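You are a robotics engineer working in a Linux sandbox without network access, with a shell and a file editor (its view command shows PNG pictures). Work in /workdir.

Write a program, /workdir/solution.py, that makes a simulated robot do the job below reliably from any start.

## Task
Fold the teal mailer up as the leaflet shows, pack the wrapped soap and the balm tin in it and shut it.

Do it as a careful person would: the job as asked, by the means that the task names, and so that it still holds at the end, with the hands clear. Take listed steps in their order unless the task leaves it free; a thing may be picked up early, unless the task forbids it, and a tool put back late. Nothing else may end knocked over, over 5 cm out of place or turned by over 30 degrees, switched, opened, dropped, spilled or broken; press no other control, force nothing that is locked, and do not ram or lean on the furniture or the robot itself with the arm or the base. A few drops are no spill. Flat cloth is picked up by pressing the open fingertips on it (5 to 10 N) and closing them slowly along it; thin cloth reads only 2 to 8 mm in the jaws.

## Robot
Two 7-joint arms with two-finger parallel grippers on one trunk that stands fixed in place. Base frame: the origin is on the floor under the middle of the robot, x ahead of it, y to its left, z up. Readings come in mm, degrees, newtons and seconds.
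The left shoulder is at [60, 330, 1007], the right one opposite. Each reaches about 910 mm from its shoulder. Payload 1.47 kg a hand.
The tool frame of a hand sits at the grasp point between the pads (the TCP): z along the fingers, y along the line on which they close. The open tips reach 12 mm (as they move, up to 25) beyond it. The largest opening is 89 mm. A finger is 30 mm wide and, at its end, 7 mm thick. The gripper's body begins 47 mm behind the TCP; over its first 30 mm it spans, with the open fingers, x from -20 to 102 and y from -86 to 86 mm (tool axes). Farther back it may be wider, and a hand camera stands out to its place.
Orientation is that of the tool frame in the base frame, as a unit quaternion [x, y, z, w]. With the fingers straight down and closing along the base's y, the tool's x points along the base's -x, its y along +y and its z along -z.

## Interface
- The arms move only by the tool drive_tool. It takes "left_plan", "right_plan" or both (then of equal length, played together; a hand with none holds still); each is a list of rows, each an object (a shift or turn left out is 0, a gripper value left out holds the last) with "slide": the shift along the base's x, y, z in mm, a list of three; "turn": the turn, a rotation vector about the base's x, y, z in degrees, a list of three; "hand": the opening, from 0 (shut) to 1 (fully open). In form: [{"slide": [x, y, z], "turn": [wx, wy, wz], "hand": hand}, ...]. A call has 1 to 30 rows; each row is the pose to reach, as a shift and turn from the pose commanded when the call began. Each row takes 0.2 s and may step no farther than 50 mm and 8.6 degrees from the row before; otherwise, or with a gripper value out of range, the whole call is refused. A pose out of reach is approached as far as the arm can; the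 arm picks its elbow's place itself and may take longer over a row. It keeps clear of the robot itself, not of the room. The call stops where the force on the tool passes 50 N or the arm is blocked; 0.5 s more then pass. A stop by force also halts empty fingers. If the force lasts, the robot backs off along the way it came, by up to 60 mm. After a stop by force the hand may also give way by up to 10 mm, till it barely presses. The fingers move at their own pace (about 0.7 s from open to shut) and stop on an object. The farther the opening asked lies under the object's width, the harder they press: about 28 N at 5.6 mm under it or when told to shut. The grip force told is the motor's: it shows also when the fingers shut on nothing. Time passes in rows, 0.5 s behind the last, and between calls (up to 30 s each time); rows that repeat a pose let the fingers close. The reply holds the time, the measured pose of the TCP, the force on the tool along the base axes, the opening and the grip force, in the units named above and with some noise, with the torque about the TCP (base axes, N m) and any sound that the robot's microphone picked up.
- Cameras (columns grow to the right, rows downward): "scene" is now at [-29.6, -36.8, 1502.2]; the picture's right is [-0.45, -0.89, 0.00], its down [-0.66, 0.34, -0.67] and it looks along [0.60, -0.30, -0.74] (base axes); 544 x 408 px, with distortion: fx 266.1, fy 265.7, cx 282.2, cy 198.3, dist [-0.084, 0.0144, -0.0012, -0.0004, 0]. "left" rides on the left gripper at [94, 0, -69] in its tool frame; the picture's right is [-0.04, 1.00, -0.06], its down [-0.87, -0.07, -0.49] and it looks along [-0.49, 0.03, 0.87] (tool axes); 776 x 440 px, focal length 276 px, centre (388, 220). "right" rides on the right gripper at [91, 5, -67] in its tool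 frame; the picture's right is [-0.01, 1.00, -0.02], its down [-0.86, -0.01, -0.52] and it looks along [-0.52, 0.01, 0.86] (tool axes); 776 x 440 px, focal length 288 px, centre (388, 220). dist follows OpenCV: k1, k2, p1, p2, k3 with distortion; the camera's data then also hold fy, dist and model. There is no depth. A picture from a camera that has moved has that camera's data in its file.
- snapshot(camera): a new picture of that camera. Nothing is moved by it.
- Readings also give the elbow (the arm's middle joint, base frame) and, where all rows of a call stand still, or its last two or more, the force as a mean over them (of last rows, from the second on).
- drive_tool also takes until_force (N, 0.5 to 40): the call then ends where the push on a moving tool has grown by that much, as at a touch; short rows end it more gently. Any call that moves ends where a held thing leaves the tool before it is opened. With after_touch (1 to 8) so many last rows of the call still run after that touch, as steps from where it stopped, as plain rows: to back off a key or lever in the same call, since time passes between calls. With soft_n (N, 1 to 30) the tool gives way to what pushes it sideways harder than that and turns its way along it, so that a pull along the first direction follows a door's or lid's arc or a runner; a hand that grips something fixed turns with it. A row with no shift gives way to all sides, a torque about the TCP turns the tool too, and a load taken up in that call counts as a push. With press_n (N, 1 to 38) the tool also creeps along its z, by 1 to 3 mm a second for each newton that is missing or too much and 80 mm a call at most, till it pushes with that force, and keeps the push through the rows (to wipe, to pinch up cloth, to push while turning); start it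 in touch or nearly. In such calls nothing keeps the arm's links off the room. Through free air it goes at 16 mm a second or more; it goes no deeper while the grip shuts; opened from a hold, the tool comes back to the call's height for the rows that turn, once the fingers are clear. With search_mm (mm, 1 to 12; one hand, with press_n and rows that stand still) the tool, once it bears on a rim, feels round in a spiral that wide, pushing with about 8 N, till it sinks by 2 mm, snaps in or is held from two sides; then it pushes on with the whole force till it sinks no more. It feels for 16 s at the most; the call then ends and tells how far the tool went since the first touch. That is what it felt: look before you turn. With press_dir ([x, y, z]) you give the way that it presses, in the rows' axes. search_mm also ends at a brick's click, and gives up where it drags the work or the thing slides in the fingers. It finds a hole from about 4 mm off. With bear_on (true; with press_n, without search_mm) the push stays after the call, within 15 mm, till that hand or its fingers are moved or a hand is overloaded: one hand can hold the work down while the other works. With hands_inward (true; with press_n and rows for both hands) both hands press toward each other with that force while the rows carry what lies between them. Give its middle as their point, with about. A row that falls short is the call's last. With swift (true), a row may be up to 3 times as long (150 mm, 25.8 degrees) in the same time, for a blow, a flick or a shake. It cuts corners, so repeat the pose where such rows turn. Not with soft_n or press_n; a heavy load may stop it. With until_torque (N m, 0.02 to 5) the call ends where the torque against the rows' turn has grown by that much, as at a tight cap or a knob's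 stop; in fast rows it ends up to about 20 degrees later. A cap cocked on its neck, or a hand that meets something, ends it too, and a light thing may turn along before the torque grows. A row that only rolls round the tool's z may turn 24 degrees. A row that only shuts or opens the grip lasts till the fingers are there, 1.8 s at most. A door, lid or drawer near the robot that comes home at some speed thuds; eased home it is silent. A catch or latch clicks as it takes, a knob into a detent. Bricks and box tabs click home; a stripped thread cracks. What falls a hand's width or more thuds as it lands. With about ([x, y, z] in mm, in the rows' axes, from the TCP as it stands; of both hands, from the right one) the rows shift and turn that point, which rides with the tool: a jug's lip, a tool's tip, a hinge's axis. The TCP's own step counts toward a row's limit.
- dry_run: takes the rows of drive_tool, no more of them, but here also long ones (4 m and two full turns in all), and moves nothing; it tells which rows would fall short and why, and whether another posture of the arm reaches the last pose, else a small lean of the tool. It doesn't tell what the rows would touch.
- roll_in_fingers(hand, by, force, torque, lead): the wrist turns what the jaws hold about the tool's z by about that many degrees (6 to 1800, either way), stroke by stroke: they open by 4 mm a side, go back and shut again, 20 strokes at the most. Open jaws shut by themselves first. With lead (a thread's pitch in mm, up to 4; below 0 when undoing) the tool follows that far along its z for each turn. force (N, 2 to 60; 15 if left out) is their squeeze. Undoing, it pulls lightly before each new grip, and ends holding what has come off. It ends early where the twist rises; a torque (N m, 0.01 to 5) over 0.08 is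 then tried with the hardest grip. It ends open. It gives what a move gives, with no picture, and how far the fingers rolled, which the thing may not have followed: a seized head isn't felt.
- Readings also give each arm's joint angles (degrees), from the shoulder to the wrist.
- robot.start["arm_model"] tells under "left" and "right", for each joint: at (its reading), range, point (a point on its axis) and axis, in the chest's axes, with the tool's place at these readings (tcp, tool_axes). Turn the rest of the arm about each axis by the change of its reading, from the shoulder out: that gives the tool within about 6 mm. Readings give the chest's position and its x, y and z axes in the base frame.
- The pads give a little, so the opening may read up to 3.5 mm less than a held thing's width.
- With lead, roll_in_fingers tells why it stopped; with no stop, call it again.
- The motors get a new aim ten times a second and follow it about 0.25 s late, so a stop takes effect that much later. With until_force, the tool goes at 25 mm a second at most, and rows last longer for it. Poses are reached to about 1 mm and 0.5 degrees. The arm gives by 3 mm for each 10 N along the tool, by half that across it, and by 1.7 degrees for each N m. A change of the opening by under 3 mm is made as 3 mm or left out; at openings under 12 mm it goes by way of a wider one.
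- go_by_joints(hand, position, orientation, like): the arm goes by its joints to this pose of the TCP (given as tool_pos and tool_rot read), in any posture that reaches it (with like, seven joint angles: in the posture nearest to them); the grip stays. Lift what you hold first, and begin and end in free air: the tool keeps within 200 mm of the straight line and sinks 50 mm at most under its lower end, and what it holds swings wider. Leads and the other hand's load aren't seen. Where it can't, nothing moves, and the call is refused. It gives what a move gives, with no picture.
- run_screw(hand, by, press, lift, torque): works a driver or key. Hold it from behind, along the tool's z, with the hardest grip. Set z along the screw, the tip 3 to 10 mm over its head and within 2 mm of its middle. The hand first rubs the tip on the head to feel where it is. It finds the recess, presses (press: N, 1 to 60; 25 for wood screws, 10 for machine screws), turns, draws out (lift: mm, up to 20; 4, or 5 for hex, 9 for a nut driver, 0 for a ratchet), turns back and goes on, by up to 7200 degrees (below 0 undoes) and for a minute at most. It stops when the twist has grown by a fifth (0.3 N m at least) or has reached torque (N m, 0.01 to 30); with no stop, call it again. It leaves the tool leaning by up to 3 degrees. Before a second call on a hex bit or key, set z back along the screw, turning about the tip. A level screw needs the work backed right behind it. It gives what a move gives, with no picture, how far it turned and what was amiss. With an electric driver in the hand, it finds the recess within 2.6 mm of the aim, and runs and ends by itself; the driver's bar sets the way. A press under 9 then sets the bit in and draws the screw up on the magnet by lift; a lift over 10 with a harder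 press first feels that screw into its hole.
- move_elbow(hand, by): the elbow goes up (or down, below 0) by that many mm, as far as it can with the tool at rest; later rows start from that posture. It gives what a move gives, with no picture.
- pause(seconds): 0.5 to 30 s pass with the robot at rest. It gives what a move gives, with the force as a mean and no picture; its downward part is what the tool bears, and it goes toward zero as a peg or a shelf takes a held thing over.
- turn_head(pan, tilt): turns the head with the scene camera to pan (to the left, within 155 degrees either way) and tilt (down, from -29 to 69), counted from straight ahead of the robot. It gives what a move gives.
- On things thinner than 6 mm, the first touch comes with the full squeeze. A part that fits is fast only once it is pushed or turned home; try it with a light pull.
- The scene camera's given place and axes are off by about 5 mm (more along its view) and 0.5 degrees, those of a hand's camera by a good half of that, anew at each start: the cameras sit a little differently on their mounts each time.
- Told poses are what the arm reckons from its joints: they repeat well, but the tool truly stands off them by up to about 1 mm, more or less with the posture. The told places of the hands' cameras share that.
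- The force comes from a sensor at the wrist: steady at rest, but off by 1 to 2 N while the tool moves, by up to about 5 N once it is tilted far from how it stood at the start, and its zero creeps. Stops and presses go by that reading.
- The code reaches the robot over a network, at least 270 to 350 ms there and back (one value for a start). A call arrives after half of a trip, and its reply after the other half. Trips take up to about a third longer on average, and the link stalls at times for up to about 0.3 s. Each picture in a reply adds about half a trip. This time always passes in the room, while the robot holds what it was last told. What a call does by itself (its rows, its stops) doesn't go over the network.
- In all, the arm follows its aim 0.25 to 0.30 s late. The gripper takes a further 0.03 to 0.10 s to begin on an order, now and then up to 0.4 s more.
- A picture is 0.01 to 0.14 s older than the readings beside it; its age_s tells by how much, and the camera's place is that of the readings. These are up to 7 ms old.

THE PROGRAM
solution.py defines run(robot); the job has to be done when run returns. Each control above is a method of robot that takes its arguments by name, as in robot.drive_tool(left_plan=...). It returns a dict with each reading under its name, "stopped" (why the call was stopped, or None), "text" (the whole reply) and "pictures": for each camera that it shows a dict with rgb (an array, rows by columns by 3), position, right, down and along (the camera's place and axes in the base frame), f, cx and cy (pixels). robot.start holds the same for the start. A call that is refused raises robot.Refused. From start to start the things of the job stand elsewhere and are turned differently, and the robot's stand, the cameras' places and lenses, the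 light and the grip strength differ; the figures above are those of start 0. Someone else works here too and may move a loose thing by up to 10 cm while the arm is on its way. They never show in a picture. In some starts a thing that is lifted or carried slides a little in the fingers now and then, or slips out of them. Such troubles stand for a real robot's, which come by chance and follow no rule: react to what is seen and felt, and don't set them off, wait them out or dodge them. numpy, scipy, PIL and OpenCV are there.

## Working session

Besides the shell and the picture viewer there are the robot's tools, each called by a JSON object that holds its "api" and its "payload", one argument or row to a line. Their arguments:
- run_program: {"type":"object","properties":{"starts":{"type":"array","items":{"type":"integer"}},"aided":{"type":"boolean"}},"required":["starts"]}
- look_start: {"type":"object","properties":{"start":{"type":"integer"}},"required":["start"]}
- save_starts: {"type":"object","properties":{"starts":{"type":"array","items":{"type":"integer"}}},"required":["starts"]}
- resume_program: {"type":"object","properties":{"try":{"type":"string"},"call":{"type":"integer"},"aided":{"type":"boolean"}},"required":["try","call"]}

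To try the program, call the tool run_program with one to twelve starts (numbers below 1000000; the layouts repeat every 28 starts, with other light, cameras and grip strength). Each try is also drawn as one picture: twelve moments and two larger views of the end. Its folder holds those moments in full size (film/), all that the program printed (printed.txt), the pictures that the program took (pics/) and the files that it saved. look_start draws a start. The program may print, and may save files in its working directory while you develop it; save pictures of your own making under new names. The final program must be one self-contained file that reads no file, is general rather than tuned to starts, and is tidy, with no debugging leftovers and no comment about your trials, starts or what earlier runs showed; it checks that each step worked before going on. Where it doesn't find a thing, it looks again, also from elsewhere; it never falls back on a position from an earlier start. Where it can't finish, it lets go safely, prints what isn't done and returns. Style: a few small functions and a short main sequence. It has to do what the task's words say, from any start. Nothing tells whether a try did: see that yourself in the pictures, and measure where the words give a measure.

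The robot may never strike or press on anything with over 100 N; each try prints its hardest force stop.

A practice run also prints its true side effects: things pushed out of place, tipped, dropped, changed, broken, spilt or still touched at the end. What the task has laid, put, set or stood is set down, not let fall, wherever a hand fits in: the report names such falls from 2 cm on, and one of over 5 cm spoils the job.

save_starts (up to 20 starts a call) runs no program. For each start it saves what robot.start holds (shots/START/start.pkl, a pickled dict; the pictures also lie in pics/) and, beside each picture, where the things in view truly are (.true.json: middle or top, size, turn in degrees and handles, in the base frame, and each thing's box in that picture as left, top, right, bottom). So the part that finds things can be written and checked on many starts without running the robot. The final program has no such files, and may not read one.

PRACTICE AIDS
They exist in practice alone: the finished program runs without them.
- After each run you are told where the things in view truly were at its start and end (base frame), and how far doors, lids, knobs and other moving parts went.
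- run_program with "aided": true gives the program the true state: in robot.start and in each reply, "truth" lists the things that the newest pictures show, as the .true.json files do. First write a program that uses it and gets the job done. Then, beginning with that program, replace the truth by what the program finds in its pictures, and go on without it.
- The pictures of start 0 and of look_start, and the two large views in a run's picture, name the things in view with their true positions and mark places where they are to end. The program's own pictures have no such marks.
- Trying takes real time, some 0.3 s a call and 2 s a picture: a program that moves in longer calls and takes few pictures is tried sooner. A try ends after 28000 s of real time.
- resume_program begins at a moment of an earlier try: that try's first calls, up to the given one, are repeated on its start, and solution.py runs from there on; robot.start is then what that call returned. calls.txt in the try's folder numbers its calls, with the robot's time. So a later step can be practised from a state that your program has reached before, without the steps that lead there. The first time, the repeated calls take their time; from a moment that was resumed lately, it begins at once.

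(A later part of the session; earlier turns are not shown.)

```bash
cd /workdir && cat dev/f5_fold.py dev/f7_run.py dev/f9_debug.py; cat mk.py lg.sh
```

```text
# ---------------------------------------------------------------- laying the flat card ready

def standby_pose(hand, from_wall=150):
    """A place above the hand's side of the flat card, from which its camera looks down on it."""
    mailer, table = hand.cell.mailer, hand.cell.table
    point = mailer.origin + turn(0, 0, mailer['yaw']) @ PIVOT + table.axes @ (0, -240 * hand.side, 170)
    point += table.axes[:, 1] * max(0, from_wall - table.inside(point)[1])
    point += table.axes[:, 0] * (np.clip(hand.reach(point), 450, 590) - hand.reach(point))
    return np.r_[point, hand.bearing(point), 0, 0, 0]


def look_at_table(cell):
    views = cell.look()
    cell.table.survey(views, cell.mailer)
    cell.table.spot_goods(views, cell.mailer, cell.mailer['z'])


def find_card(cell):
    """Finds the flat card, turning the head if need be, and maps the table around it."""
    views = [View(camera, picture) for camera, picture in cell.robot.start['pictures'].items()]
    for pan in (0, -40, 40, None):
        cell.mailer = Mailer()
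        cell.mailer.search(views, np.arange(-270, 90, 12))
        if cell.mailer.fit(views):
            cell.table.survey(views, cell.mailer)
            cell.table.spot_goods(views, cell.mailer, cell.mailer['z'])
            return True
        if pan is not None:
            cell.robot.turn_head(pan=pan, tilt=52)
            views = [cell.view(camera) for camera in ('scene', 'left', 'right')]
    return False


def calibrate(cell):
    """Looks again with both hands turned round and feels the card, which tells the cameras' errors."""
    left, right = cell.hands[LEFT], cell.hands[RIGHT]
    away = cell.table.axes[:, 1] * max(0, 220 - cell.table.inside(right.pose[:3])[1])
    unwind = np.clip(right.bearing(right.pose[:3]) - right.pose[3], -30, 30)
    cell.drive({left: [opened(left.pose, 0)], right: [opened(right.pose + np.r_[away, unwind, 0, 0, 0], 0)]})
    left.swing(standby_pose(left))
    right.swing(standby_pose(right, from_wall=260))
    look_at_table(cell)
    hand = cell.hands[int(leading_side(cell.mailer.origin))]
    cell.hands[-hand.side].travel(standby_pose(cell.hands[-hand.side]), 170)
    hand.travel(np.r_[cell.mailer.origin + (0, 0, 18), hand.bearing(cell.mailer.origin), 0, 0, 0], 100)
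    felt = hand.touch(32)
    if felt:
        hand.stay(4, press_n=3, press_dir=DOWN)
        cell.mailer.measure('z', cell.mailer['z'] + hand.tips()[2] - THICK, 0.3)
    hand.travel(standby_pose(hand), 100)
    look_at_table(cell)
    return felt


def slide_poses(hand, way):
    """The poses of a hand whose open fingertips ride on the side flap on its own side of the card."""
    flap = hand.side * np.sign(-sin(way[len(way) // 2, 2]) or 1)
    points = np.c_[way[:, :2] + 122 * flap * np.c_[cos(way[:, 2]), sin(way[:, 2])], [hand.cell.mailer['z']] * len(way)]
    middle = len(way) // 2
    cameras = way[:, 2] - way[middle, 2] + wrapped(way[middle, 2], hand.bearing(points[middle]) + 20 * hand.side, 180)
    return np.c_[points, cameras, [(0, 0, WIDEST)] * len(way)]


def slide_stroke(cell, way):
    hand = min(cell.hands.values(), key=lambda hand: max(abs(hand.reach(pose[:3]) - 500) for pose in slide_poses(hand, way)))
    poses = slide_poses(hand, way)
    cell.hands[-hand.side].travel(standby_pose(cell.hands[-hand.side]), 170)
    hand.travel(np.r_[raised(poses[0], 110)[:3], hand.pose[3:6], WIDEST], 110)
    hand.swing(raised(poses[0], 110))
    hand.travel(raised(poses[0], 10), 10)
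    hand.touch(14)
    hand.stay(4, press_n=14, press_dir=DOWN, bear_on=True)
    hand.go(*(hand.pose + poses - poses[0]), press_n=14, press_dir=DOWN, bear_on=True)
    hand.rise(110)
    cell.mailer.state.update(zip(('x', 'y', 'yaw'), way[-1]))
    hand.swing(np.r_[hand.pose[:3], hand.bearing(hand.pose[:3]), 0, 0, 0])
    hand.travel(standby_pose(hand), 110)


def lay_ready(cell):
    """Slides the flat card, stroke by stroke, to where both hands can work on it."""
    for _ in range(10):
        way = plan_slide(cell.table, cell.mailer, cell.shoulders)
        if np.linalg.norm(way[-1, :2] - way[0, :2]) < 13 and abs(way[-1, 2] - way[0, 2]) < 5:
            cell.lead = int(leading_side(cell.mailer.origin))
            return True
        slide_stroke(cell, ndimage.uniform_filter1d(np.r_[way[:1], way[:20], way[:20][-1:]], 3, 0, mode='nearest'))
        look_at_table(cell)
    return False


# ---------------------------------------------------------------- holding the work

def hold_down(hand, x, y, camera, lean):
    """Pins the card to the table with the shut fingers."""
    hand.park(camera)
    hand.travel(hand.at(x, y, 18, camera, lean), 100)
    if not hand.touch(22):
        raise Failed('no card under the holding hand')
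    hand.holding = 'down'
    hand.stay(10, press_n=32, press_dir=DOWN, bear_on=True, soft_n=2)
    hand.stay(3, press_n=32, press_dir=DOWN, bear_on=True)


def hold_ears(hand):
    """Pinches the tips of the two ears on its side."""
    if hand.holding == 'ears':
        return

    def at(x, z, opening):
        return hand.at(x, -z * sin(5), z, FORWARD, (0, -5), opening)

    hand.park(FORWARD)
    hand.travel(at(97, 70, 24), 110)
    hand.go(at(97, 34, 24), at(94, 34, 18), at(91, 34, 12), at(91, 34, 12), at(90, 20, 12), *[at(90, 20, 0)] * 4, step=6)
    hand.holding = 'ears'
    if not 1.5 < hand.read('opening') < 6:
        raise Failed('the ears are not between the fingers')


def hold_upright(hand):
    """Sets a fingertip on each ear and draws them in, down and together, so that both walls stand upright."""
    def at(x, z, opening):
        return hand.at(x, -1, z, OUTWARD, opening=opening)

    hand.travel(at(99, 66, 50), 120)
    if not hand.touch(16):
        raise Failed('no ears under the holding hand')
    hand.go(at(98, 56, 50), at(92, 54, 46), at(90, 51, 37), at(90, 47, 24), at(90, 43, 13), step=1.2)
    hand.holding = 'down'
    hand.stay(6, press_n=12, press_dir=DOWN, bear_on=True)
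    if not 38 < hand.tips()[2] < 49:
        raise Failed('the walls do not come upright')


def hold_wall(hand, y, z):
    """Grips the finished side wall."""
    if hand.holding == 'wall':
        return

    def at(height, opening):
        return hand.at(89.5, y - (height - z) * sin(8), height, FORWARD, (0, -8), opening)

    hand.park(FORWARD)
    hand.travel(at(80, 30), 100)
    hand.go(at(z, 30), step=6, until_force=8)
    hand.holding = 'wall'
    if not 6 < hand.grip(0) < 14:
        raise Failed('the side wall is not between the fingers')


def carry(hand, lift, shift=(0, 0), yaw=0):
    """Moves the box that this hand grips: to a height above the table, and by a shift and a turn."""
    cell, mailer = hand.cell, hand.cell.mailer
    change = np.r_[shift, lift - cell.lift]
    point = mailer.origin + change + turn(0, 0, yaw) @ (hand.pose[:3] - mailer.origin)
    hand.go(np.r_[point, hand.pose[3] + yaw, turn(0, 0, yaw)[:2, :2] @ hand.pose[4:6], hand.pose[6]], step=6)
    for name, by in zip(('x', 'y', 'z', 'yaw'), (*change, yaw)):
        mailer.state[name] += by
    cell.lift = lift


def let_go(hand):
    """Ends whatever hold the hand has, with the work standing on the table, and withdraws."""
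    if hand.holding in ('ears', 'wall'):
        if hand.cell.lift:
            carry(hand, 0)
        hand.holding = None
        hand.grip(22)
    hand.holding = None
    hand.park()


# ---------------------------------------------------------------- folding the tray

class Flap:
    """Pushes the front (end=-1) or back (end=1) wall round its crease, with the fingers' narrow sides."""

    def __init__(self, hand, end, x, lean=15, opening=0):
        self.hand, self.end, self.x, self.lean, self.opening = hand, end, x, lean, opening
        self.length, self.camera = (153, 72) if end > 0 else (58.2, FORWARD)

    def at(self, out, z, twist=-4, leaning=1):
        return self.hand.at(self.x, self.end * (HALF_WIDTH + 15 + out), z, self.camera + self.end * twist,
                            (self.lean * leaning, 0), self.opening)

    def pushing(self, angle, overlap, preload=0):
        """The fingertips reach by overlap past the flap's edge, and are aimed by preload into it."""
        if angle <= 90:
            out, z = self.length * cos(angle), self.length * sin(angle) - overlap
        else:
            out, z = (self.length - overlap) * cos(angle), (self.length - overlap) * sin(angle)
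        return self.at(out + THICK / 2 * sin(angle) - preload, z + THICK / 2 * (1 - cos(angle)))

    def swing(self, start, end, overlap):
        self.hand.go(*[self.pushing(angle, overlap, 2) for angle in np.arange(end, start - 1, -3)[::-1]])

    def pry(self, force, angle):
        """Raises the flat flap. One finger presses on its edge and lifts it a little by friction;
        the other, which has stayed on the table, then takes it over."""
        hand, inward = self.hand, self.at(0, 0) - self.at(1, 0)
        hand.travel(self.at(self.length + 9, 6, 4, 0), 6)
        hand.touch(12, force=2)
        hand.go(hand.pose, hand.pose + inward * (8 + 0.4 * force), step=1, press_n=3, press_dir=DOWN, bear_on=True)
        lift = [self.at(self.length, 6 * share, 4, share) for share in np.linspace(0, 1, 10)]
        change = [self.at(self.length, 6, twist) for twist in range(4, -5, -2)]
        push = [self.pushing(np.degrees(np.arcsin(z / self.length)), z / 22, np.interp(z, (15, 45), (0, -2)))
                for z in np.linspace(8, self.length * sin(angle), 30)]
        for poses in (lift, change, push):
            missing = force - self.end * hand.force()[1]
            hand.go(*(hand.pose + inward * np.clip(0.5 * missing, 0, 3) + poses - poses[0]))
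        hand.cell.wait(3)
        hand.go(*[self.pushing(a, 10, -8) for a in np.linspace(angle, 20, 4)], self.at(self.length + 12, 10), step=25)
        hand.sync()


def fold_front(cell, lead):
    holder, worker = cell.hands[lead], cell.hands[-lead]
    worker.park(FORWARD)
    hold_down(holder, 35, 0, BACKWARD, (22, 12))
    cell.look()
    flap = Flap(worker, -1, 22, lean=0)
    worker.travel(flap.at(72, 6), 90)
    if cell.mailer['front'] < 15:
        Flap(worker, -1, -33, opening=22).pry(11, 55)
    worker.go(flap.at(70, 6))
    flap.swing(15, 90, 8)
    flap.swing(93, 140, 12)
    cell.wait(8)
    worker.go(flap.at(3, 50), flap.at(45, 50), step=10)
    worker.park()
    let_go(holder)
    cell.look(('front', (82, 60, 35, 5)))
    return cell.mailer['front'] > 70


def raise_back(cell, lead):
    """Lifts the back wall with the lid on it half way, by the far edge of a wing."""
    holder, worker = cell.hands[-lead], cell.hands[lead]
    worker.park(75)
    hold_down(holder, 15, 15, 255, (15, -10))
    cell.look()
    flap = Flap(worker, 1, 104)
    worker.go(worker.at(170, 225, 90, 75), flap.at(165, 40), flap.at(165, 6))
    if cell.mailer['back'] < 8:
        Flap(worker, 1, 104, opening=22).pry(7, 45)
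    flap.swing(10, 88, 16)
    cell.wait(3)
    worker.go(*[flap.pushing(a, 16) for a in range(80, 39, -10)], worker.at(190, 220, 110, 75), step=25)
    worker.park()
    cell.look(('back', (40, 20, 5, 60, 80)), ('lid', (4,)))
    let_go(holder)
    return cell.mailer['back'] > 25


def fold_back(cell, lead):
    holder, worker = cell.hands[-lead], cell.hands[lead]
    worker.park(75)
    hold_down(holder, 185, 0, 240, (12, -4))
    cell.look()
    flap = Flap(worker, 1, 104)
    worker.go(worker.at(190, 215, 80, 75), flap.at(160, 50))
    worker.sync()
    flap.swing(36, 145, 32)
    cell.wait(8)
    worker.go(*[flap.pushing(a, 32) for a in range(140, 59, -10)], worker.at(190, 140, 110, 75), step=25)
    worker.park()
    cell.look(('back', (81, 60, 38)))
    return cell.mailer['back'] > 70


def fold_ear(hand, end):
    """Pushes the back (end=1) or front (end=-1) ear well past square, so that it stays turned in."""
    camera, lean = (-15, (28, -26)) if end > 0 else (OUTWARD, (15, 0))

    def at(x, y, z=30):
        return hand.at(x, end * y, z, camera, lean)

    hand.go(at(172, 88, 70), at(156, 88), at(136, 88))
    hand.sync()
    hand.go(at(136, 70), at(133, 52), at(121, 37), at(105, 26), step=7)
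    hand.go(at(88, 23), at(80, 26), at(75, 29), step=4)
    hand.cell.wait(5)
    hand.go(at(95, 15), at(140, 10, 38), at(175, 10, 75), step=20)


def hold_aloft(cell, side):
    """Lifts the box by the ears of one side, and turns it to face the robot."""
    holder, mailer = cell.hands[side], cell.mailer
    if holder.holding != 'ears':
        let_go(cell.hands[-side])
        holder.park(FORWARD)
        cell.look()
        hold_ears(holder)
    nearest = min(hand.reach(mailer.origin) for hand in cell.hands.values())
    shift = turn(0, 0, mailer['yaw']) @ (0, np.clip(470 - nearest, 0, 60), 0)
    carry(holder, 45)
    carry(holder, 45, shift[:2], facing_yaw(mailer.origin + shift, cell.shoulders) - mailer['yaw'])


def fold_ears(cell, side, aloft):
    holder, worker = cell.hands[-side], cell.hands[side]
    if aloft:
        hold_aloft(cell, -side)
    elif holder.holding != 'down':
        hold_down(holder, 185, 0, 240, (12, -4))
    worker.park(OUTWARD)
    cell.look()
    fold_ear(worker, 1)
    fold_ear(worker, -1)
    ears = [('back ear', side), ('front ear', side)]
    cell.look(*[(ear, (80, 45, 5)) for ear in ears])
    worker.park()
    return min(cell.mailer[ear] for ear in ears) > 60


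def raise_side(cell, side):
    """Bends the outer wall up; the box is held aloft so that a finger gets under the flap."""
    worker = cell.hands[side]
    hold_aloft(cell, -side)
    worker.park(255)
    cell.look()

    def at(angle, radius, overlap):
        return worker.at(HALF_LENGTH + 15 + radius * cos(angle), -8, radius * sin(angle) - overlap, 255)

    worker.travel(at(0, 135, 10), 75)
    worker.go(at(0, 119, 10), step=2)
    worker.go(*[at(a, 118, np.interp(a, (0, 45, 90), (10, 12, 18))) for a in range(2, 107, 2)])
    cell.wait(6)
    worker.go(*[at(a, 125, 18) for a in range(100, 39, -10)], at(40, 145, 0), step=25)
    worker.park()
    cell.look((('outer', side), (49, 25, 0)), (('top', side), (17,)), (('inner', side), (1,)))
    return cell.mailer['outer', side] > 35


def at_side_wall(hand, x, z, opening):
    return hand.at(x, -8 - z * sin(4), z, FORWARD, (0, -4), opening)


def stand_outer_wall(hand):
    """Pushes the outer wall upright with the back of a finger."""
    first = np.clip(hand.cell.mailer['outer', hand.side] - 8, 8, 35)
    arc = [at_side_wall(hand, HALF_LENGTH + 14 + 122 * cos(a), 120 * sin(a) - 14, 0) for a in np.linspace(first, 85, 14)]
    hand.go(at_side_wall(hand, 240, 140, 0), at_side_wall(hand, 245, 120 * sin(first), 0), *arc[:1])
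    hand.sync()
    hand.go(*arc, *[at_side_wall(hand, 125, 106, 45)] * 3, step=10)


def roll_inner_wall(hand):
    """Tips the inner wall over the ears with the same finger, then pinches it down against them."""
    at = partial(at_side_wall, hand)

    def on_inner_wall(angle):
        top = min(90, 0.65 * angle)
        return (HALF_LENGTH - 7 * sin(top) - 38 * sin(angle) + THICK / 2 * cos(angle),
                61 + 7 * cos(top) + 38 * cos(angle) + THICK / 2 * sin(angle))

    hand.go(*[at(x + 29, z, 45) for x, z in map(on_inner_wall, range(0, 91, 15))], step=5)
    hand.go(*[at((x + 97) / 2, z, 97 - x) for x, z in map(on_inner_wall, range(105, 151, 15))], step=4)
    if hand.force()[2] < 9:
        hand.go(at(82, 10, 31), at(84, 10, 24), at(86, 10, 17), at(88, 10, 10), *[at(89, 10, 0)] * 3, step=3)
    if not 7 < hand.read('opening') < 14:
        hand.grip(hand.read('opening') + 25)
        raise Failed('the inner wall does not lie against the ears')
    hand.go(*[at(89.5, 10, 12.5)] * 3)
    hand.go(*[at(89.5, 10, 26)] * 3, at(89.5, 75, 26))
    hand.go(*[at(87, 75, 0)] * 3, at(87, 70, 0))


def lock_side(cell, side, other_done):
    """Rolls the inner wall in and presses on its top till the tabs click into the floor."""
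    holder, worker = cell.hands[-side], cell.hands[side]
    clear_hands(cell)
    holder.park(FORWARD if other_done else OUTWARD)
    worker.park(FORWARD)
    cell.look()
    if other_done:
        hold_wall(holder, -8, 25)
    else:
        hold_upright(holder)
    cell.look((('outer', side), (45, 25, 10)))
    stand_outer_wall(worker)
    cell.clicks = 0
    roll_inner_wall(worker)
    if worker.touch(14):
        worker.stay(6, press_n=8, press_dir=DOWN, bear_on=True)
        worker.stay(6, press_n=16, press_dir=DOWN)
    worker.park()
    if cell.clicks < 2:
        return False
    for panel in ('front', 'back', *[(name, side) for name in ('front ear', 'back ear', 'outer', 'top', 'inner')]):
        cell.mailer.expect(panel, 90, 0.01)
    return True


# ---------------------------------------------------------------- the job

def clear_hands(cell):
    """Takes the working hand out of the way first, then the holding one."""
    for hand in sorted(cell.hands.values(), key=lambda hand: hand.holding is not None):
        let_go(hand)


def attempt(cell, step, *arguments):
    """Runs a step until its own check passes, three times at the most."""
    for _ in range(3):
        try:
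            if step(cell, *arguments):
                return True
            clear_hands(cell)
        except (Failed, cell.robot.Refused) as trouble:
            print(f'{step.__name__}: {trouble}')
            clear_hands(cell)
    return False


def steps(cell):
    yield 'find the mailer', find_card
    yield 'measure the table', calibrate
    yield 'lay the card ready', lay_ready
    lead = cell.lead
    yield 'fold the front wall', fold_front, lead
    yield 'raise the back wall', raise_back, lead
    yield 'fold the back wall', fold_back, lead
    for side in (lead, -lead):
        yield f'turn in the {HAND[side]} ears', fold_ears, side, side != lead
    for side in (-lead, lead):
        yield f'raise the {HAND[side]} outer wall', raise_side, side
    for side in (lead, -lead):
        yield f'lock the {HAND[side]} inner wall', lock_side, side, side != lead


def run(robot):
    cell = Cell(robot)
    for what, step, *arguments in steps(cell):
        if not attempt(cell, step, *arguments):
            print(f'Not done: could not {what}, so the mailer is not packed and shut.')
            return
    print('The mailer is folded, packed and shut.')


# ================================================================ DEV ONLY
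import pickle, sys, traceback, base64, zlib
LOG = open('log.txt', 'w'); TRUTH = {}; FRESH = set(); CALLS = [0]; CELL = [None]
def log(*a, show=False):
    s = ' '.join(str(x) for x in a).replace(', ', ','); LOG.write(s + '\n'); LOG.flush()
    if show: print(s)
def r1(v, n=1): return (np.round(v, n) + 0.0).tolist() if n else np.round(v).astype(int).tolist()
def note(r):
    FRESH.clear(); tr = r.get('truth') or []
    for t in (tr.get('things', []) if isinstance(tr, dict) else tr): TRUTH[t['name']] = t; FRESH.add(t['name'])
SAID = {}
def angles(every=False):
    ab = lambda n: ''.join(w[0] for w in n.split()[2:])
    if every: return ' '.join(f"{ab(n)}={t['now']:.0f}" for n, t in sorted(TRUTH.items()) if 'now' in t and n.startswith('teal') and abs(t['now']) > 2)
    new = {n: TRUTH[n]['now'] for n in sorted(FRESH) if 'now' in TRUTH[n] and n.startswith('teal') and abs(TRUTH[n]['now'] - SAID.get(n, 0)) >= 2}
    SAID.update(new); return ' '.join(f'{ab(n)}={v:.0f}' for n, v in new.items())
TN = {'front': 'front wall', 'back': 'back wall', 'lid': 'lid', 'tuck': 'tuck flap', 'outer': 'outer wall', 'top': 'wall top', 'inner': 'inner wall', 'wing': 'lid wing'}
def wrong():
    m = CELL[0].mailer; out = []
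    for k in PANELS:
        n = 'teal mailer ' + (TN.get(k, k) if isinstance(k, str) else HAND[k[1]] + ' ' + TN.get(k[0], k[0]))
        if n in FRESH and abs(TRUTH[n]['now'] - m[k]) > 7: out.append(f"{''.join(w[0] for w in n.split()[2:])}:{m[k]:.0f}/{TRUTH[n]['now']:.0f}")
    return ' '.join(out)
def off():
    if 'teal mailer' not in FRESH: return ''
    t = TRUTH['teal mailer']; m = CELL[0].mailer
    return f"D{r1(m.local(np.array(t['centre']) - (0, 0, 1.5)), 0)} {wrapped(t['yaw'] - m['yaw']):.0f}" + (f" t{t['tilt']:.0f}" if t['tilt'] else '')
class Spy:
    def __init__(s, robot): s.r = robot; s.start = robot.start; s.Refused = robot.Refused; note(robot.start)
    def __getattr__(s, name):
        def call(**kw):
            r = getattr(s.r, name)(**kw); CALLS[0] += 1; note(r); c = CELL[0]
            if name == 'snapshot' or c is None: return r
            c.reply = r
            fs = [f for f in traceback.extract_stack() if f.name not in ('call', 'drive', 'go', 'stay', 'wait')]
            where = '/'.join(f'{f.name}:{f.lineno}' if i else f.name for i, f in enumerate(fs[-2:]))
            odd = [l for l in r['text'].split('\n') if not l.startswith(('left_', 'right_', 'chest', 'head', 'clock', 'left joints', 'right joints', 'stops so far', 'hardest press')) and 'changed by as much' not in l and 'push stays' not in l] + [l for l in r['text'].split('\n') if l.startswith('heard')]
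            hs = [h for h in c.hands.values() if h.name + '_plan' in kw or kw.get('hand') == h.name]
            log(f"#{CALLS[0]} {r['clock']:.0f}s {where}", *[f"{h.name[0]}{r1(h.tips())} F{r1(h.force())} o{h.read('opening'):.0f} q{r1(h.read('joint angles'), 0)}" for h in hs], *[f'H{r1(h.force(), 0)}' for h in c.hands.values() if h.holding and h not in hs or name == 'pause' and np.linalg.norm(h.force()) > 1.5], angles(), off())
            if odd and 'went by' not in odd[0]: log(f'  !#{CALLS[0]} {where}', ' | '.join(dict.fromkeys(odd))[:170], show=not odd[0].startswith('heard: click'))
            return r
        return call
_look = Cell.look
def look(self, *creases):
    pickle.dump((self.mailer.state, self.mailer.spread, creases, {h.name: h.holding for h in self.hands.values()}), open(f'look{CALLS[0]:03d}.pkl', 'wb'))
    n = CALLS[0]
    try:
        views = None; views = _look(self, *creases); return views
    finally:
        m = self.mailer
        log(f'  look{n}', r1([m['x'], m['y'], m['z'], m['yaw']]), wrong(), f'c{m.conflict(views):.2f}' if views else 'LOST', '|', angles(), off())
Cell.look = look
_view = Cell.view
def view(self, camera):
    old = set(FRESH) if camera != 'scene' else set(); v = _view(self, camera); FRESH.update(old); return v
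Cell.view = view
def run(robot):
    spy = Spy(robot); first = 0
    if SAVED:
        S = pickle.loads(zlib.decompress(base64.b64decode(SAVED))); first = S['index']; CALLS[0] = S['calls']
        spy.start = {**S['start'], **spy.pause(seconds=0.5)}
    cell = CELL[0] = Cell(spy)
    if SAVED:
        cell.mailer.state, cell.mailer.spread = S['mailer']; cell.lift = S['lift']; cell.lead = S.get('lead')
        cell.table.__dict__.update(S['table']); cell.table.goods = {n: Item(*i) for n, i in S['goods'].items()}
        for k, h in cell.hands.items(): h.pose, h.holding = S['hands'][k]
    if 'experiment' in globals() and not experiment(cell): return
    for i, (what, step, *arguments) in enumerate(steps(cell)):
        if i < first: continue
        pickle.dump(dict(index=i, calls=CALLS[0], start={k: spy.start[k] for k in ('arm_model', 'chest position')}, mailer=(cell.mailer.state, cell.mailer.spread), lift=cell.lift, lead=getattr(cell, 'lead', None),
                         table={k: v for k, v in cell.table.__dict__.items() if k not in ('spots', 'goods')}, goods={n: tuple(v) for n, v in cell.table.goods.items()},
                         hands={k: (h.pose, h.holding) for k, h in cell.hands.items()}), open(f'step{i}.pkl', 'wb'))
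        if i >= LAST: break
        log(f'== {i} {what} call {CALLS[0]}')
        def checked(*a):
            ok = step(*a)
            if not ok: log(f'CHECK FAILED {i} {what} #{CALLS[0]}', angles(True), off(), show=True)
            return ok
        checked.__name__ = f'{i} {step.__name__}'
        if STRICT:
            try: ok = checked(cell, *arguments)
            except (Failed, robot.Refused) as e: log(f'FAILED {i} {what} #{CALLS[0]}', str(e)[:150], show=True); ok = False
        else: ok = attempt(cell, checked, *arguments)
        if not ok: break
    else: i = 'ALL'
    log('END', i, f'#{CALLS[0]}', angles(True), off(), show=True)
# usage: mk.py [final] [last=N] [strict=0] [from=RUN:STEP]
import sys,glob,pickle,zlib,base64
o=dict(a.split('=') for a in sys.argv[1:] if '=' in a)
s=''.join(open(f).read() for f in sorted(glob.glob('/workdir/dev/f[1-8]_*.py')))
if 'final' not in sys.argv:
    saved=''
    if 'from' in o:
        r,i=o['from'].split(':'); f=glob.glob(f'/workdir/runs/{r}*/step{i}.pkl')[0]; b=open(f,'rb').read()
        saved=base64.b64encode(zlib.compress(b)).decode(); print('resume',f.split('/')[-2],'call',pickle.loads(b)['calls'])
    s+=open('/workdir/dev/f9_debug.py').read()+f"LAST={o.get('last',99)}; STRICT={o.get('strict',1)}; SAVED={saved!r}\n"
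    if 'exp' in o: s+=open(o['exp']).read()
compile(s,'solution','exec'); open('/workdir/solution.py','w').write(s); print(s.count('\n'),'lines')
#!/bin/bash
# lg.sh RUN [from-step] [q]
for d in /workdir/runs/$1*; do echo $(basename $d); if [ -n "$2" ]; then sed -n "/^== $2 /,\$p" $d/log.txt; else cat $d/log.txt; fi | if [ -z "$3" ]; then sed 's/ q\[[^]]*\]//g'; else cat; fi | sed 's/ [0-9]*s [a-z_]*\// /' | grep -v -e '^#[0-9]* travel:' -e '^#[0-9]* rise:' -e '^#[0-9]* swing:6' | cut -c1-175; done
```

```bash
cd /workdir && cat dev/steps.py; cat dev/coll.py; cat dev/off.py; cat /tmp/p1.py
```

```text
def shift(v,d): return v+np.r_[d,0,0,0,0]
DOWN=dict(press_dir=[0,0,-1],bear_on=True)
class Flap:
    def __init__(s,b,k,hinge,out,R,cam,lean=(0,0)):
        s.b,s.k,s.h,s.u,s.R,s.cam,s.lean=b,k,A(*hinge,0),A(*out,0),R,cam,A(*lean); s.z0=0; s.off=0
    def at(s,x,z,l=0): return s.b.W(s.k,s.h+s.u*(x+15+s.off)+(0,0,z+s.z0),s.cam,s.lean*l)
    def pose(s,a,d,pre):
        x,z=(s.R*cs(a),s.R*sn(a)-d) if a<=90 else ((s.R-d)*cs(a),(s.R-d)*sn(a))
        return s.at(x+1.5*sn(a)-pre,max(z+1.5*(1-cs(a)),min(d,1)),np.clip((a-35)/25,0,1))
    def pry(s,N,top):
        b,k=s.b,s.k; u=s.at(1,0)[:3]-s.at(0,0)[:3]
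        b.travel(k,s.at(s.R+8,6),80)
        b.go(k,s.at(s.R+8,-6),step=1,until_force=2)
        b.go(k,b.v[k],b.v[k],shift(b.v[k],-u*(8+N*.5)),step=1,press_n=3,**DOWN,tag='slide')
        for j in range(3):
            f=b.force(k)@s.u
            if f>N-1: break
            b.go(k,shift(b.v[k],-u*(N+1-f)*.7),step=.7,press_n=3,**DOWN,tag='slide')
        s.z0=b.tip(k)[2]; s.off=(b.tip(k)-s.h)@s.u-15-s.R
        for a0 in (0,top/2): b.go(k,*[b.v[k]+s.pose(a,0,0)-s.pose(a0,0,0) for a in a0+np.linspace(0,top/2,14)[1:]],tag='pry')
        b.pause(3)
        b.go(k,s.at(s.R+16,s.R*sn(top/2)),s.at(s.R+16,8),step=10); b.sync(k); b.say('let go')
    def swing(s,a0,a1,d,pre,step=None,tag='swing'):
        aa=np.linspace(a0,a1,int(abs(a1-a0)/3)+2)
        s.b.go(s.k,*[s.pose(a,d,np.interp(a,(15,50),(pre,2))) for a in aa],step=step or s.R/15,tag=tag)
def back(b):
    f=Flap(b,1,(104,56.5),(0,1),153,75,(15,0))
    f.pry(8,34)
    b.go(1,f.at(f.R+5,1),step=3); f.swing(1,45,5,6); f.swing(45,88,5,6); b.pause(3)
    b.go(1,*[f.pose(a,5,0) for a in range(80,39,-10)],f.at(165,85),step=25,tag='rel')
    b.release(-1); b.hold(-1,(185,0,3),270,(15,-15)); b.look()
    f.off=0
    b.travel(1,f.at(160,50),50)
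    f.swing(36,90,32,2); f.swing(90,125,32,2)
    for a in (130,135,140,145): f.swing(a-5,a,32,2)
    b.pause(8,'held',[1])
    b.go(1,*[f.pose(a,32,0) for a in range(140,59,-10)],step=25,tag='rel'); b.look()
def ear(b,k,e):
    ori=(-15,(28,-26)) if e>0 else (0,(15,0))
    Q=lambda x,y,z=24:b.W(k,(x,e*y,z),*ori)
    b.go(k,Q(180,90,65),Q(160,90),Q(136,90)); b.sync(k); b.verbose=True; b.say('behind',[k]); b.verbose=False
    b.go(k,Q(136,70),Q(133,52),Q(121,37),Q(105,26),step=7,tag='90')
    b.go(k,Q(88,23),Q(80,26),step=5,tag='80')
    b.go(k,Q(75,29),step=3,tag='75')
    b.pause(5,'held',[k])
    b.go(k,Q(95,15),Q(140,10,35),Q(175,10,70),step=20,tag='rel')
def side(b,k,h=45):
    v=b.v[-k].copy(); b.go(-k,shift(v,(0,0,h)),step=8,tag='box up')
    def P(a,r,d): return b.W(k,(93+15+r*cs(a),0,h+r*sn(a)-d),0)
    b.travel(k,P(0,137,12),120)
    b.go(k,P(0,119,12),step=2,tag='push')
    for a0,a1 in ((0,12),(12,24),(24,36),(36,48),(48,70),(70,90),(90,100),(100,108)):
        b.go(k,*[P(a,np.interp(a,(0,40,70),(119,118,118)),np.interp(a,(45,90),(12,18))) for a in np.arange(a0+2,a1+1,2)],tag='swing')
    b.pause(3,'held',[k])
    b.go(k,*[P(a,125,18) for a in range(100,29,-10)],P(30,150,0),step=25,tag='rel')
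    b.go(-k,v,step=8,tag='box down')
def roll(b,k,cam=270,lean=(0,0),y=0):
    Q=lambda x,z,o=45:b.W(k,(x,y,z),cam,lean,o)
    def face(f,r=38):
        a=min(90,.65*f); return 93-7*sn(a)-r*sn(f)+1.5*cs(f),60+7*cs(a)+r*cs(f)+1.5*sn(f)+15*sn(-lean[1])
    b.up(k,125); b.go(k,Q(185,125,0),Q(185,90,0)); b.sync(k); b.verbose=True; b.say('',[k]); b.verbose=False
    b.go(k,Q(150,100,0),Q(120,106,0),Q(125,108),Q(125,108),step=8,tag='up')
    b.go(k,*[Q(face(f)[0]+29,face(f)[1]) for f in range(0,46,15)],step=5,tag='45')
    b.go(k,*[Q(face(f)[0]+29,face(f)[1]) for f in range(60,91,15)],step=5,tag='90')
    for f in range(105,151,15):
        x,z=face(f); b.go(k,Q((x+97)/2,z,97-x),step=4,tag=f'{f}')
    b.go(k,Q(82,9,31),step=3,tag='low')
    b.go(k,Q(84,9,24),Q(86,9,17),Q(88,9,10),*[Q(89,9,0)]*3,tag='pinch')
    b.go(k,*[Q(89.5,9,12.5)]*3,tag='ease')
    b.go(k,*[Q(89.5,9,24)]*3,Q(89.5,75,24),tag='up')
def seat(b,k):
    Q=lambda x,z,o=0:b.W(k,(x,0,z),270,(0,0),o)
    b.go(k,*[Q(87,75)]*3,Q(87,69)); b.go(k,Q(87,55),step=1,until_force=3,tag='touch')
    b.go(k,*[b.v[k]]*6,press_n=8,**DOWN,tag='seat 8')
    b.go(k,*[b.v[k]]*6,press_n=16,press_dir=[0,0,-1],tag='seat 16')
    b.up(k,80)
def hold_wall(b,k):
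    Q=lambda x,z,o=0:b.W(k,(x,-10,z),270,(0,-4),o)
    b.go(k,Q(89.5,130,30),*[Q(89.5,80,30)]*3,Q(89.5,25,30),step=15); b.go(k,*[Q(89.5,25,0)]*4,tag='gripped')
def let_wall(b,k):
    v=b.v[k].copy(); v[6]=30; b.go(k,*[v]*4,b.W(k,(90,-20,75),270,(0,-4),30),b.W(k,(120,-20,130),260,(0,-4),30),step=15)
def wing(b,k):
    Q=lambda x,y,z=103:b.W(k,(x,y,z),250,(15,-8),0)
    b.go(k,Q(170,0,120),Q(170,95),Q(120,92)); b.sync(k); b.verbose=True; b.say('behind',[k]); b.verbose=False
    for p in ((124,60),(124,38),(110,22),(97,15),(75,10),(66,13),(61,16)): b.go(k,Q(*p),step=5,tag='wing')
    b.pause(6,'held',[k])
    b.go(k,Q(75,0),Q(110,-15),Q(130,-15,130),step=15,tag='rel')
def hold_ears(b,k):
    Q=lambda x,z,o:b.W(k,(x,0,z),270,(0,0),o)
    b.go(k,Q(98,120,22),Q(98,70,22),Q(98,70,22)); b.go(k,Q(98,18,22),step=8,tag='at ears')
    b.go(k,*[Q(98,17,0)]*4,tag='pinch'); b.go(k,Q(90,17,0),step=3)
    b.go(k,Q(90,0,0),step=1.5,until_force=12,tag='down')
    b.go(k,*[b.v[k]]*8,press_n=25,press_dir=[0,0,-1],bear_on=True,soft_n=2)
    b.go(k,*[b.v[k]]*3,press_n=25,press_dir=[0,0,-1],bear_on=True,tag='hold')
def spin(b,k,cam,z=165):
    b.up(k,z); v=b.W(k,(150,0,z),cam); u=v.copy(); u[3]=b.v[k][3]; b.go(k,u); b.joints(k,v)
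def hold_front(b,k):
    Q=lambda z,o=0:b.W(k,(55+(z-32)*.1,-56.5,z),0,(15,0),o)
    b.go(k,*[Q(80,30)]*3,Q(32,30),step=12); b.go(k,*[Q(32,0)]*4,tag='gripped')
def let_front(b,k):
    v=b.v[k].copy(); v[6]=30; b.go(k,*[v]*4,b.W(k,(62,-58,75),0,(15,0),30),b.W(k,(150,-58,110),0,(5,0),30),step=15)
def wing_pose(b,k,a,s=68,o=0,x=82,w=33):
    return b.W(k,(x,56.5-s*sn(a)-w*cs(a),60+s*cs(a)-w*sn(a)),270,(0,-a),o)
def on_tuck(a,t,r,off=1.5):
    return A(56.5-108.7*sn(a)-r*sn(a+t)+off*cs(a+t),60.3+108.7*cs(a)+r*cs(a+t)+off*sn(a+t))
def tuck_bend(b,k):
    P=lambda a,t,r,o,x=15:b.W(k,(x,*on_tuck(a,t,r,0)),0,(0,-(a+t)),o)
    b.go(k,P(4,0,14,40,130),P(4,0,14,40),step=20); b.go(k,*[P(4,0,14,0)]*4,tag='pinch')
    b.go(k,P(0,18,14,0),P(-4,36,14,0),deg=3,tag='tilt'); b.pause(3); b.snap('scene'); b.say('')
    b.go(k,P(0,18,14,0),*[P(0,18,14,30)]*3,P(0,18,68,30),tag='off'); b.snap('scene'); b.say('')
    Q=lambda y,z:b.W(k,(15,y,z),-45,(0,0),30)
    b.go(k,Q(39,232)); b.go(k,Q(38,216),step=2,tag='on edge')
    for t0 in (30,50,70): b.go(k,*[Q(*on_tuck(0,t,53,0)) for t in range(t0,t0+21,4)],tag=f't{t0+20}')
    for t0 in (90,105,120): b.go(k,*[Q(*on_tuck(0,t,30)-(26,0)) for t in range(t0+3,t0+16,3)],tag=f't{t0+15}')
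    b.pause(5,'held',[k])
    b.go(k,*[Q(*on_tuck(0,t,32)-(26,0)) for t in range(120,59,-15)],b.W(k,(130,0,200),0,(10,0),0),tag='rel')
def drag(b):
    def P(k,a,x,s=85,L=4,w=4):
        return b.W(k,(x+15*cs(L),56.5-s*sn(a)-w-2,60+s*cs(a)-15*sn(L)),-8,(L,0),0)
    both=lambda *L,**kw:b.move({k:[P(k,*p) for p in L] for k in HAND},**kw)
    both((12,115),(12,92),tag='beside'); both((12,82.5),step=2,tag='in')
    def rel(a0,aa,**kw):
        mid=(b.cmd[-1][0]-b.cmd[1][0])/2
        b.move({k:[b.v[k]+P(k,a,83)-P(k,a0,83) for a in aa] for k in HAND},press_n=10,hands_inward=True,about=mid.tolist(),**kw)
    rel(3,[3]*4,tag='squeeze')
    a0=15
    for a in (35,55,74): rel(a0,np.linspace(a0,a,6)[1:],tag=f'a{a}'); a0=a
    b.pause(5); b.snap('scene'); b.say('held',[1,-1])
    b.move({k:[b.v[k]+P(k,0,110)-P(k,0,83) for a in (0,)] for k in HAND},step=3,tag='rel')
def hold_top(b,k):
    b.hold(k,(101,25,62),0,(0,0),z=80,n=20)
def tuck(b,k):
    Q=lambda y,z:b.W(k,(0,y,z),0,(10,0),0)
    b.go(k,b.W(k,(130,-20,215),0,(10,0),0),Q(*on_tuck(30,0,50)))
    for a in range(40,91,10):
        b.go(k,*[Q(*on_tuck(x,0,50)) for x in (a-8,a-6,a-4,a-2,a)],tag=f'a{a}')
        if b.force(k)[2]>8: return
def tuck_in(b,k):
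    def Q(a,t,r=35):
        y,z=on_tuck(a,t,r); l=np.interp(a+t,(95,150),(0,15))
        return b.W(k,(0,y-7*cs(l),z-7*sn(l)),0,(3,-l),0)
    b.go(k,Q(84,0,43),Q(84,0),step=3)
    for a,t in ((88,0),(87,20),(85,45),(82,62),(76,72),(65,82),(56,90),(55,115),(62,112),(68,106)):
        b.go(k,Q(a,t),step=3,tag=f'{a} {t}')
        if np.linalg.norm(b.force(k))>20: return
    b.go(k,b.W(k,(0,-75,72),0,(3,-15),0),b.W(k,(0,-75,125),0,(3,0),0),tag='off')
    for a in (65,75,82,88): y,z=on_tuck(a,0,-12); b.go(k,b.W(k,(0,y+7,z),0,(3,0),0),step=5,tag=f'lid {a}')
    b.go(k,*[b.v[k]]*10,press_n=10,press_dir=[0,0,-1],tag='home'); b.pause(3)
    b.up(k,120); b.snap('scene'); b.say('up')
def from_rot(tip,R,o,near):
    up=-R.apply([0,0,1]); h=np.hypot(*up[:2]); lean=up[:2]/max(h,1e-9)*np.degrees(np.arctan2(h,up[2]))
    x=(Rot.from_rotvec([lean[1],-lean[0],0],degrees=True)*R).apply([1,0,0])
    return np.r_[tip,near+(np.degrees(np.arctan2(x[1],x[0]))-near+180)%360-180,lean,o]
def pack(b,name,cam,e):
    t=b.T[name]; w=min(t['size'][:2]); c=A(*t['centre'][:2],b.o[2])
    G=lambda z,o:np.r_[c+(0,0,z),cam,9*cs(cam),9*sn(cam),o]
    b.joints(1,G(150,0)); b.go(1,G(60,w+18),G(40,w+18),G(4.5,w+18),step=12); b.go(1,*[G(4.5,w-6)]*4,tag='grip')
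    b.go(1,G(150,w-6),step=20)
    Q=lambda x,z,l,o=w-6,y=4:b.W(1,(e*x,y,z),270,(-e*l,-9),o)
    b.joints(1,Q(e*170,150,0,y=-20))
    L=11+4*e; x=64.5+3.5*e-w/2; z=7.5+w/2*sn(L)
    b.go(1,Q(x-14,100,L,y=-10),Q(x-12,70,L,y=0),tag='over'); b.go(1,Q(x,z+5,L),step=8,tag='in')
    b.go(1,Q(x,z-4,L),step=1,until_force=3,tag='down')
    v=b.v[1].copy(); v[6]=w+5; b.go(1,v,v,v,tag='open'); b.go(1,Q(x-14,80,L,w+5,0),Q(x-14,100,L,w+5,-10),Q(e*170,150,0,w+5,-20),step=15,tag='out')
def hold_wall(b,k):
    Q=lambda z,o=0,x=89.5:b.W(k,(x,-33-(z-42)*.14,z),270,(0,-8),o)
    b.go(k,Q(100,30,140),Q(80,30),Q(80,30)); b.go(k,Q(42,30),step=10); b.go(k,*[Q(42,0)]*4,tag='gripped')
def let_wall(b,k):
    v=b.v[k].copy(); v[6]=24; b.go(k,*[v]*3,b.W(k,(90,-38,75),270,(0,-8),24),b.W(k,(150,-38,90),270,(0,-8),24),step=15)
def tuck_bend(b,k):
    Q=lambda y,z:b.W(k,(15,y,z),270,(0,0),0)
    y=on_tuck(3,0,53)[0]
    b.go(k,b.W(k,(150,0,200),270),b.W(k,(130,y,232),270),Q(y,232)); b.go(k,Q(y,215),step=1,until_force=3,tag='on edge')
    for a in (10,18,26): b.go(k,*[Q(*on_tuck(x,0,51,0)) for x in (a-6,a-4,a-2,a)],tag=f'a{a}')
    for t in (20,40,60): b.go(k,*[Q(*on_tuck(26,x,51,0)) for x in (t-15,t-10,t-5,t)],tag=f't{t}')
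    for a,t in ((24,80),(22,95),(20,110),(18,120),(16,130)): b.go(k,Q(*on_tuck(a,t,36)-(15,0)),step=3,tag=f't{t}')
    b.pause(5,'held',[k])
    b.go(k,*[Q(*on_tuck(18,t,38)-(15,0)) for t in range(120,59,-15)],b.W(k,(15,-50,190),270),b.W(k,(150,-20,190),270),tag='rel')
def hold_top(b,k):
    Q=lambda z:b.W(k,(101,25,z),0,(8,0),0)
    b.go(k,Q(82),Q(67)); b.go(k,Q(55),step=1,until_force=3,tag='touch')
    b.go(k,*[b.v[k]]*6,press_n=25,**DOWN,tag='hold')
def tuck_in(b,k):
    def Q(a,t,r=35):
        y,z=on_tuck(a,t,r); l=np.interp(a+t,(95,150),(0,15))
        return b.W(k,(-10,y-7*cs(l),z-7*sn(l)),0,(6,-l),0)
    b.go(k,b.W(k,(125,-30,165),0,(4,0),0),Q(25,72))
    for a in (40,52,64): b.go(k,*[Q(x,72) for x in (a-9,a-6,a-3,a)],tag=f'a{a}')
    for a,t in ((63,82),(60,95),(57,114),(62,112),(68,106)):
        b.go(k,Q(a,t),step=3,tag=f'{a} {t}')
        if np.linalg.norm(b.force(k))>20: raise SystemExit
    b.go(k,b.W(k,(-10,-75,72),0,(6,-15),0),b.W(k,(20,-75,125),0,(6,0),0),tag='off')
def shut(b,k):
    for a in (65,75,82,87): y,z=on_tuck(a,0,-12); b.go(k,b.W(k,(0,y+7,z),0,(0,0),0),step=5,tag=f'lid {a}',until_force=15)
    b.go(k,*[b.v[k]]*10,press_n=10,press_dir=[0,0,-1],tag='home'); b.pause(3)
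    b.up(k,120); b.snap('scene'); b.say('up')
def tuck_in(b,k):
    Q=lambda rear,front,z:b.W(k,(0,(rear+front)/2,z),0,(0,0),rear-front)
    b.go(k,b.W(k,(130,-10,170),0,(0,0),88),Q(34,-54,170))
    for p in ((34,-54,125),(34,-54,97),(26,-48,88),(20,-44,84),(18,-44,80),(17,-45,76),(16,-46,72),(14,-48,68),(12,-50,65)):
        b.go(k,Q(*p),Q(*p),step=5,tag=f'{p}')
        if np.linalg.norm(b.force(k))>20: raise SystemExit
    b.go(k,*[Q(14,-66,66)]*2,Q(14,-66,150),*[Q(-30,-30,150)]*4,tag='off')
def shut(b,k):
    b.go(k,*[b.W(k,(0,*on_tuck(a,0,-12)+(7,0)),0,(0,0),0) for a in (65,75,82,92)],step=3,tag='lid',until_force=10)
    b.go(k,*[b.v[k]]*15,press_n=12,press_dir=[0,0,-1],tag='home'); b.pause(3)
    b.up(k,120); b.snap('scene'); b.say('up')
import numpy as np, cv2
from scipy.spatial.transform import Rotation as Rot
from scipy.spatial import cKDTree
exec(open('/workdir/dev/kin.py').read()); exec(open('/workdir/dev/base2.py').read()); exec(open('/workdir/dev/model.py').read())
def box(x,y,z,s=3):
    g=np.stack(np.meshgrid(*[np.linspace(a,b,int(abs(b-a)/s)+2) for a,b in(x,y,z)],indexing='ij'),-1)
    return np.vstack([g[i].reshape(-1,3) for i in(0,-1)]+[g[:,i].reshape(-1,3) for i in(0,-1)]+[g[:,:,i].reshape(-1,3) for i in(0,-1)])
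from functools import lru_cache
@lru_cache(None)
def hand(o):
    t=tip_reach(o); h=o/2
    fing=np.vstack([box((-15,15),(s*h,s*(h+w)),(t-a,t-b),2) for s in(1,-1) for w,a,b in((6.5,0,8),(12.5,8,42))])
    body=[box((-15,15),(s*h,s*(h+w)),(t-a,t-b),2) for s in(1,-1) for w,a,b in((16,40,43),(19,43,46),(22,46,49),(25,49,52),(28,52,55),(33,55,70))]
    body+=[box((-60,-30),(-12,12),(-118,-150))]
    body+=[box((-21,21),(-47,47),(-47,-80)),box((-37,37),(-50,50),(-80,-150))]
    a=np.linspace(0,6.28,60); body+=[np.c_[45*np.cos(a),45*np.sin(a),0*a+z] for z in range(-150,-290,-5)]
    return dict(finger=fing,body=np.vstack(body),cam=np.vstack([box((78,105),(-25,25),(-55,-88)),box((30,90),(-15,15),(-85,-130))]))
def hpts(k,p,cam,lean=(0,0),o=0):
    p,R=tcp(np.r_[k*p[0],p[1],p[2],90+k*(cam-90),k*lean[0],lean[1],o])
    return {n:p+R.apply(v) for n,v in hand(o).items()}
FL={}
for n,(_,_,_,o) in PANELS.items():
    o=np.array(o,np.float32); g=np.stack(np.meshgrid(np.arange(-216,217,2.),np.arange(-116,280,2.)),-1).reshape(-1,2)
    g=g[(g>=o.min(0)-1).all(1)&(g<=o.max(0)+1).all(1)]
    g=g[[cv2.pointPolygonTest(o,tuple(map(float,q)),False)>=0 for q in g]]; FL[n]=np.c_[g,0*g[:,0]+1.5]
def check(tag,ang,*hands,thr=12):
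    T=placings(ang); out=[]; H=[hpts(*h) for h in hands]
    for h,hp in zip(hands,H):
        for part,P in hp.items():
            tr=cKDTree(P)
            if P[:,2].min()<thr and part!='finger': out.append(f'{h[0]}{part}-table {P[:,2].min():.0f}')
            for n in PANELS:
                d=tr.query(FL[n]@T[n][0].T+T[n][1],distance_upper_bound=thr+2)[0].min()-1.5
                if d<thr: out.append(f"{h[0]}{part}-{n if isinstance(n,str) else n[0]+str(n[1])} {d:.0f}")
    if len(H)==2: out.append('hands %.0f'%cKDTree(np.vstack(list(H[0].values()))).query(np.vstack(list(H[1].values()))[::3])[0].min())
    print(tag,'; '.join(out))
import sys,time,json,glob,pickle
for f in ('f1_card','f2_sight','f3_table'): exec(compile(open(f'/workdir/dev/{f}.py').read(),f,'exec'))
def truth(s):
    seen={}
    for f in glob.glob(f'/workdir/shots/{s}/pics/*.true.json'):
        for t in json.load(open(f))['things']: seen[t['name']]=t
    return seen
def start(s): return pickle.load(open(f'/workdir/shots/{s}/start.pkl','rb'))
def pic(f):
    d=json.load(open(f[:-4]+'.json')); d['rgb']=cv2.imread(f)[...,::-1].copy(); return View(f[:-4].split('_')[-1],d)
def looks(run):
    """yield (n, prior, views) for each look of a run"""
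    d=glob.glob(f'/workdir/runs/{run}*')[0]
    pics=sorted(glob.glob(d+'/pics/*.png')); pics=[p for p in pics if not p.split('/')[-1].startswith('000')]
    groups=[]
    for p in pics:
        if 'scene' in p or not groups: groups.append([])
        groups[-1].append(p)
    for f,g in zip(sorted(glob.glob(d+'/look*.pkl')),groups):
        yield f[-7:-4],pickle.load(open(f,'rb')),g
exec(open('/workdir/dev/off.py').read())
def load(run,i):
    S=pickle.load(open(glob.glob(f'/workdir/runs/{run}*/step{i}.pkl')[0],'rb'))
    m=Mailer(); m.state,m.spread=S['mailer']; t=Table(); t.__dict__.update(S['table']); t.goods={n:Item(*v) for n,v in S['goods'].items()}
    sh={k:np.array(S['start']['chest position'])+S['start']['arm_model'][HAND[k]]['point'][0] for k in HAND}
    return m,t,sh
def draw(m,t,way):
    im=np.zeros((*t.bare.shape,3),np.uint8); im[t.bare]=(90,90,90); im[t.wood]=(60,110,160); im[t.near_goods(0)]=(200,0,200)
    im=cv2.resize(im,None,fx=2,fy=2,interpolation=0)
    for w,c in [(w,(0,255,255)) for w in way[::10]]+[(way[0],(0,255,0)),(way[-1],(0,0,255))]:
        for *_,o in PANELS.values():
            p=np.array(o)@turn(0,0,w[2])[:2,:2].T+w[:2]
            if c!=(0,255,255): cv2.polylines(im,[np.int32(np.c_[(p[:,1]+850)/2,p[:,0]/2])],True,c,1)
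    return im[::-1,::-1][100:450,200:750]
if __name__=='__main__':
  ims=[]
  for i in (2,3):
    m,t,sh=load(sys.argv[1],i); way=plan_slide(t,m,sh); print(len(way),way[[0,-1]].round(),sh,t.corner,heading(t.axes[:,0])); ims.append(draw(m,t,way))
  cv2.imwrite('/tmp/v.png',np.hstack(ims))
```

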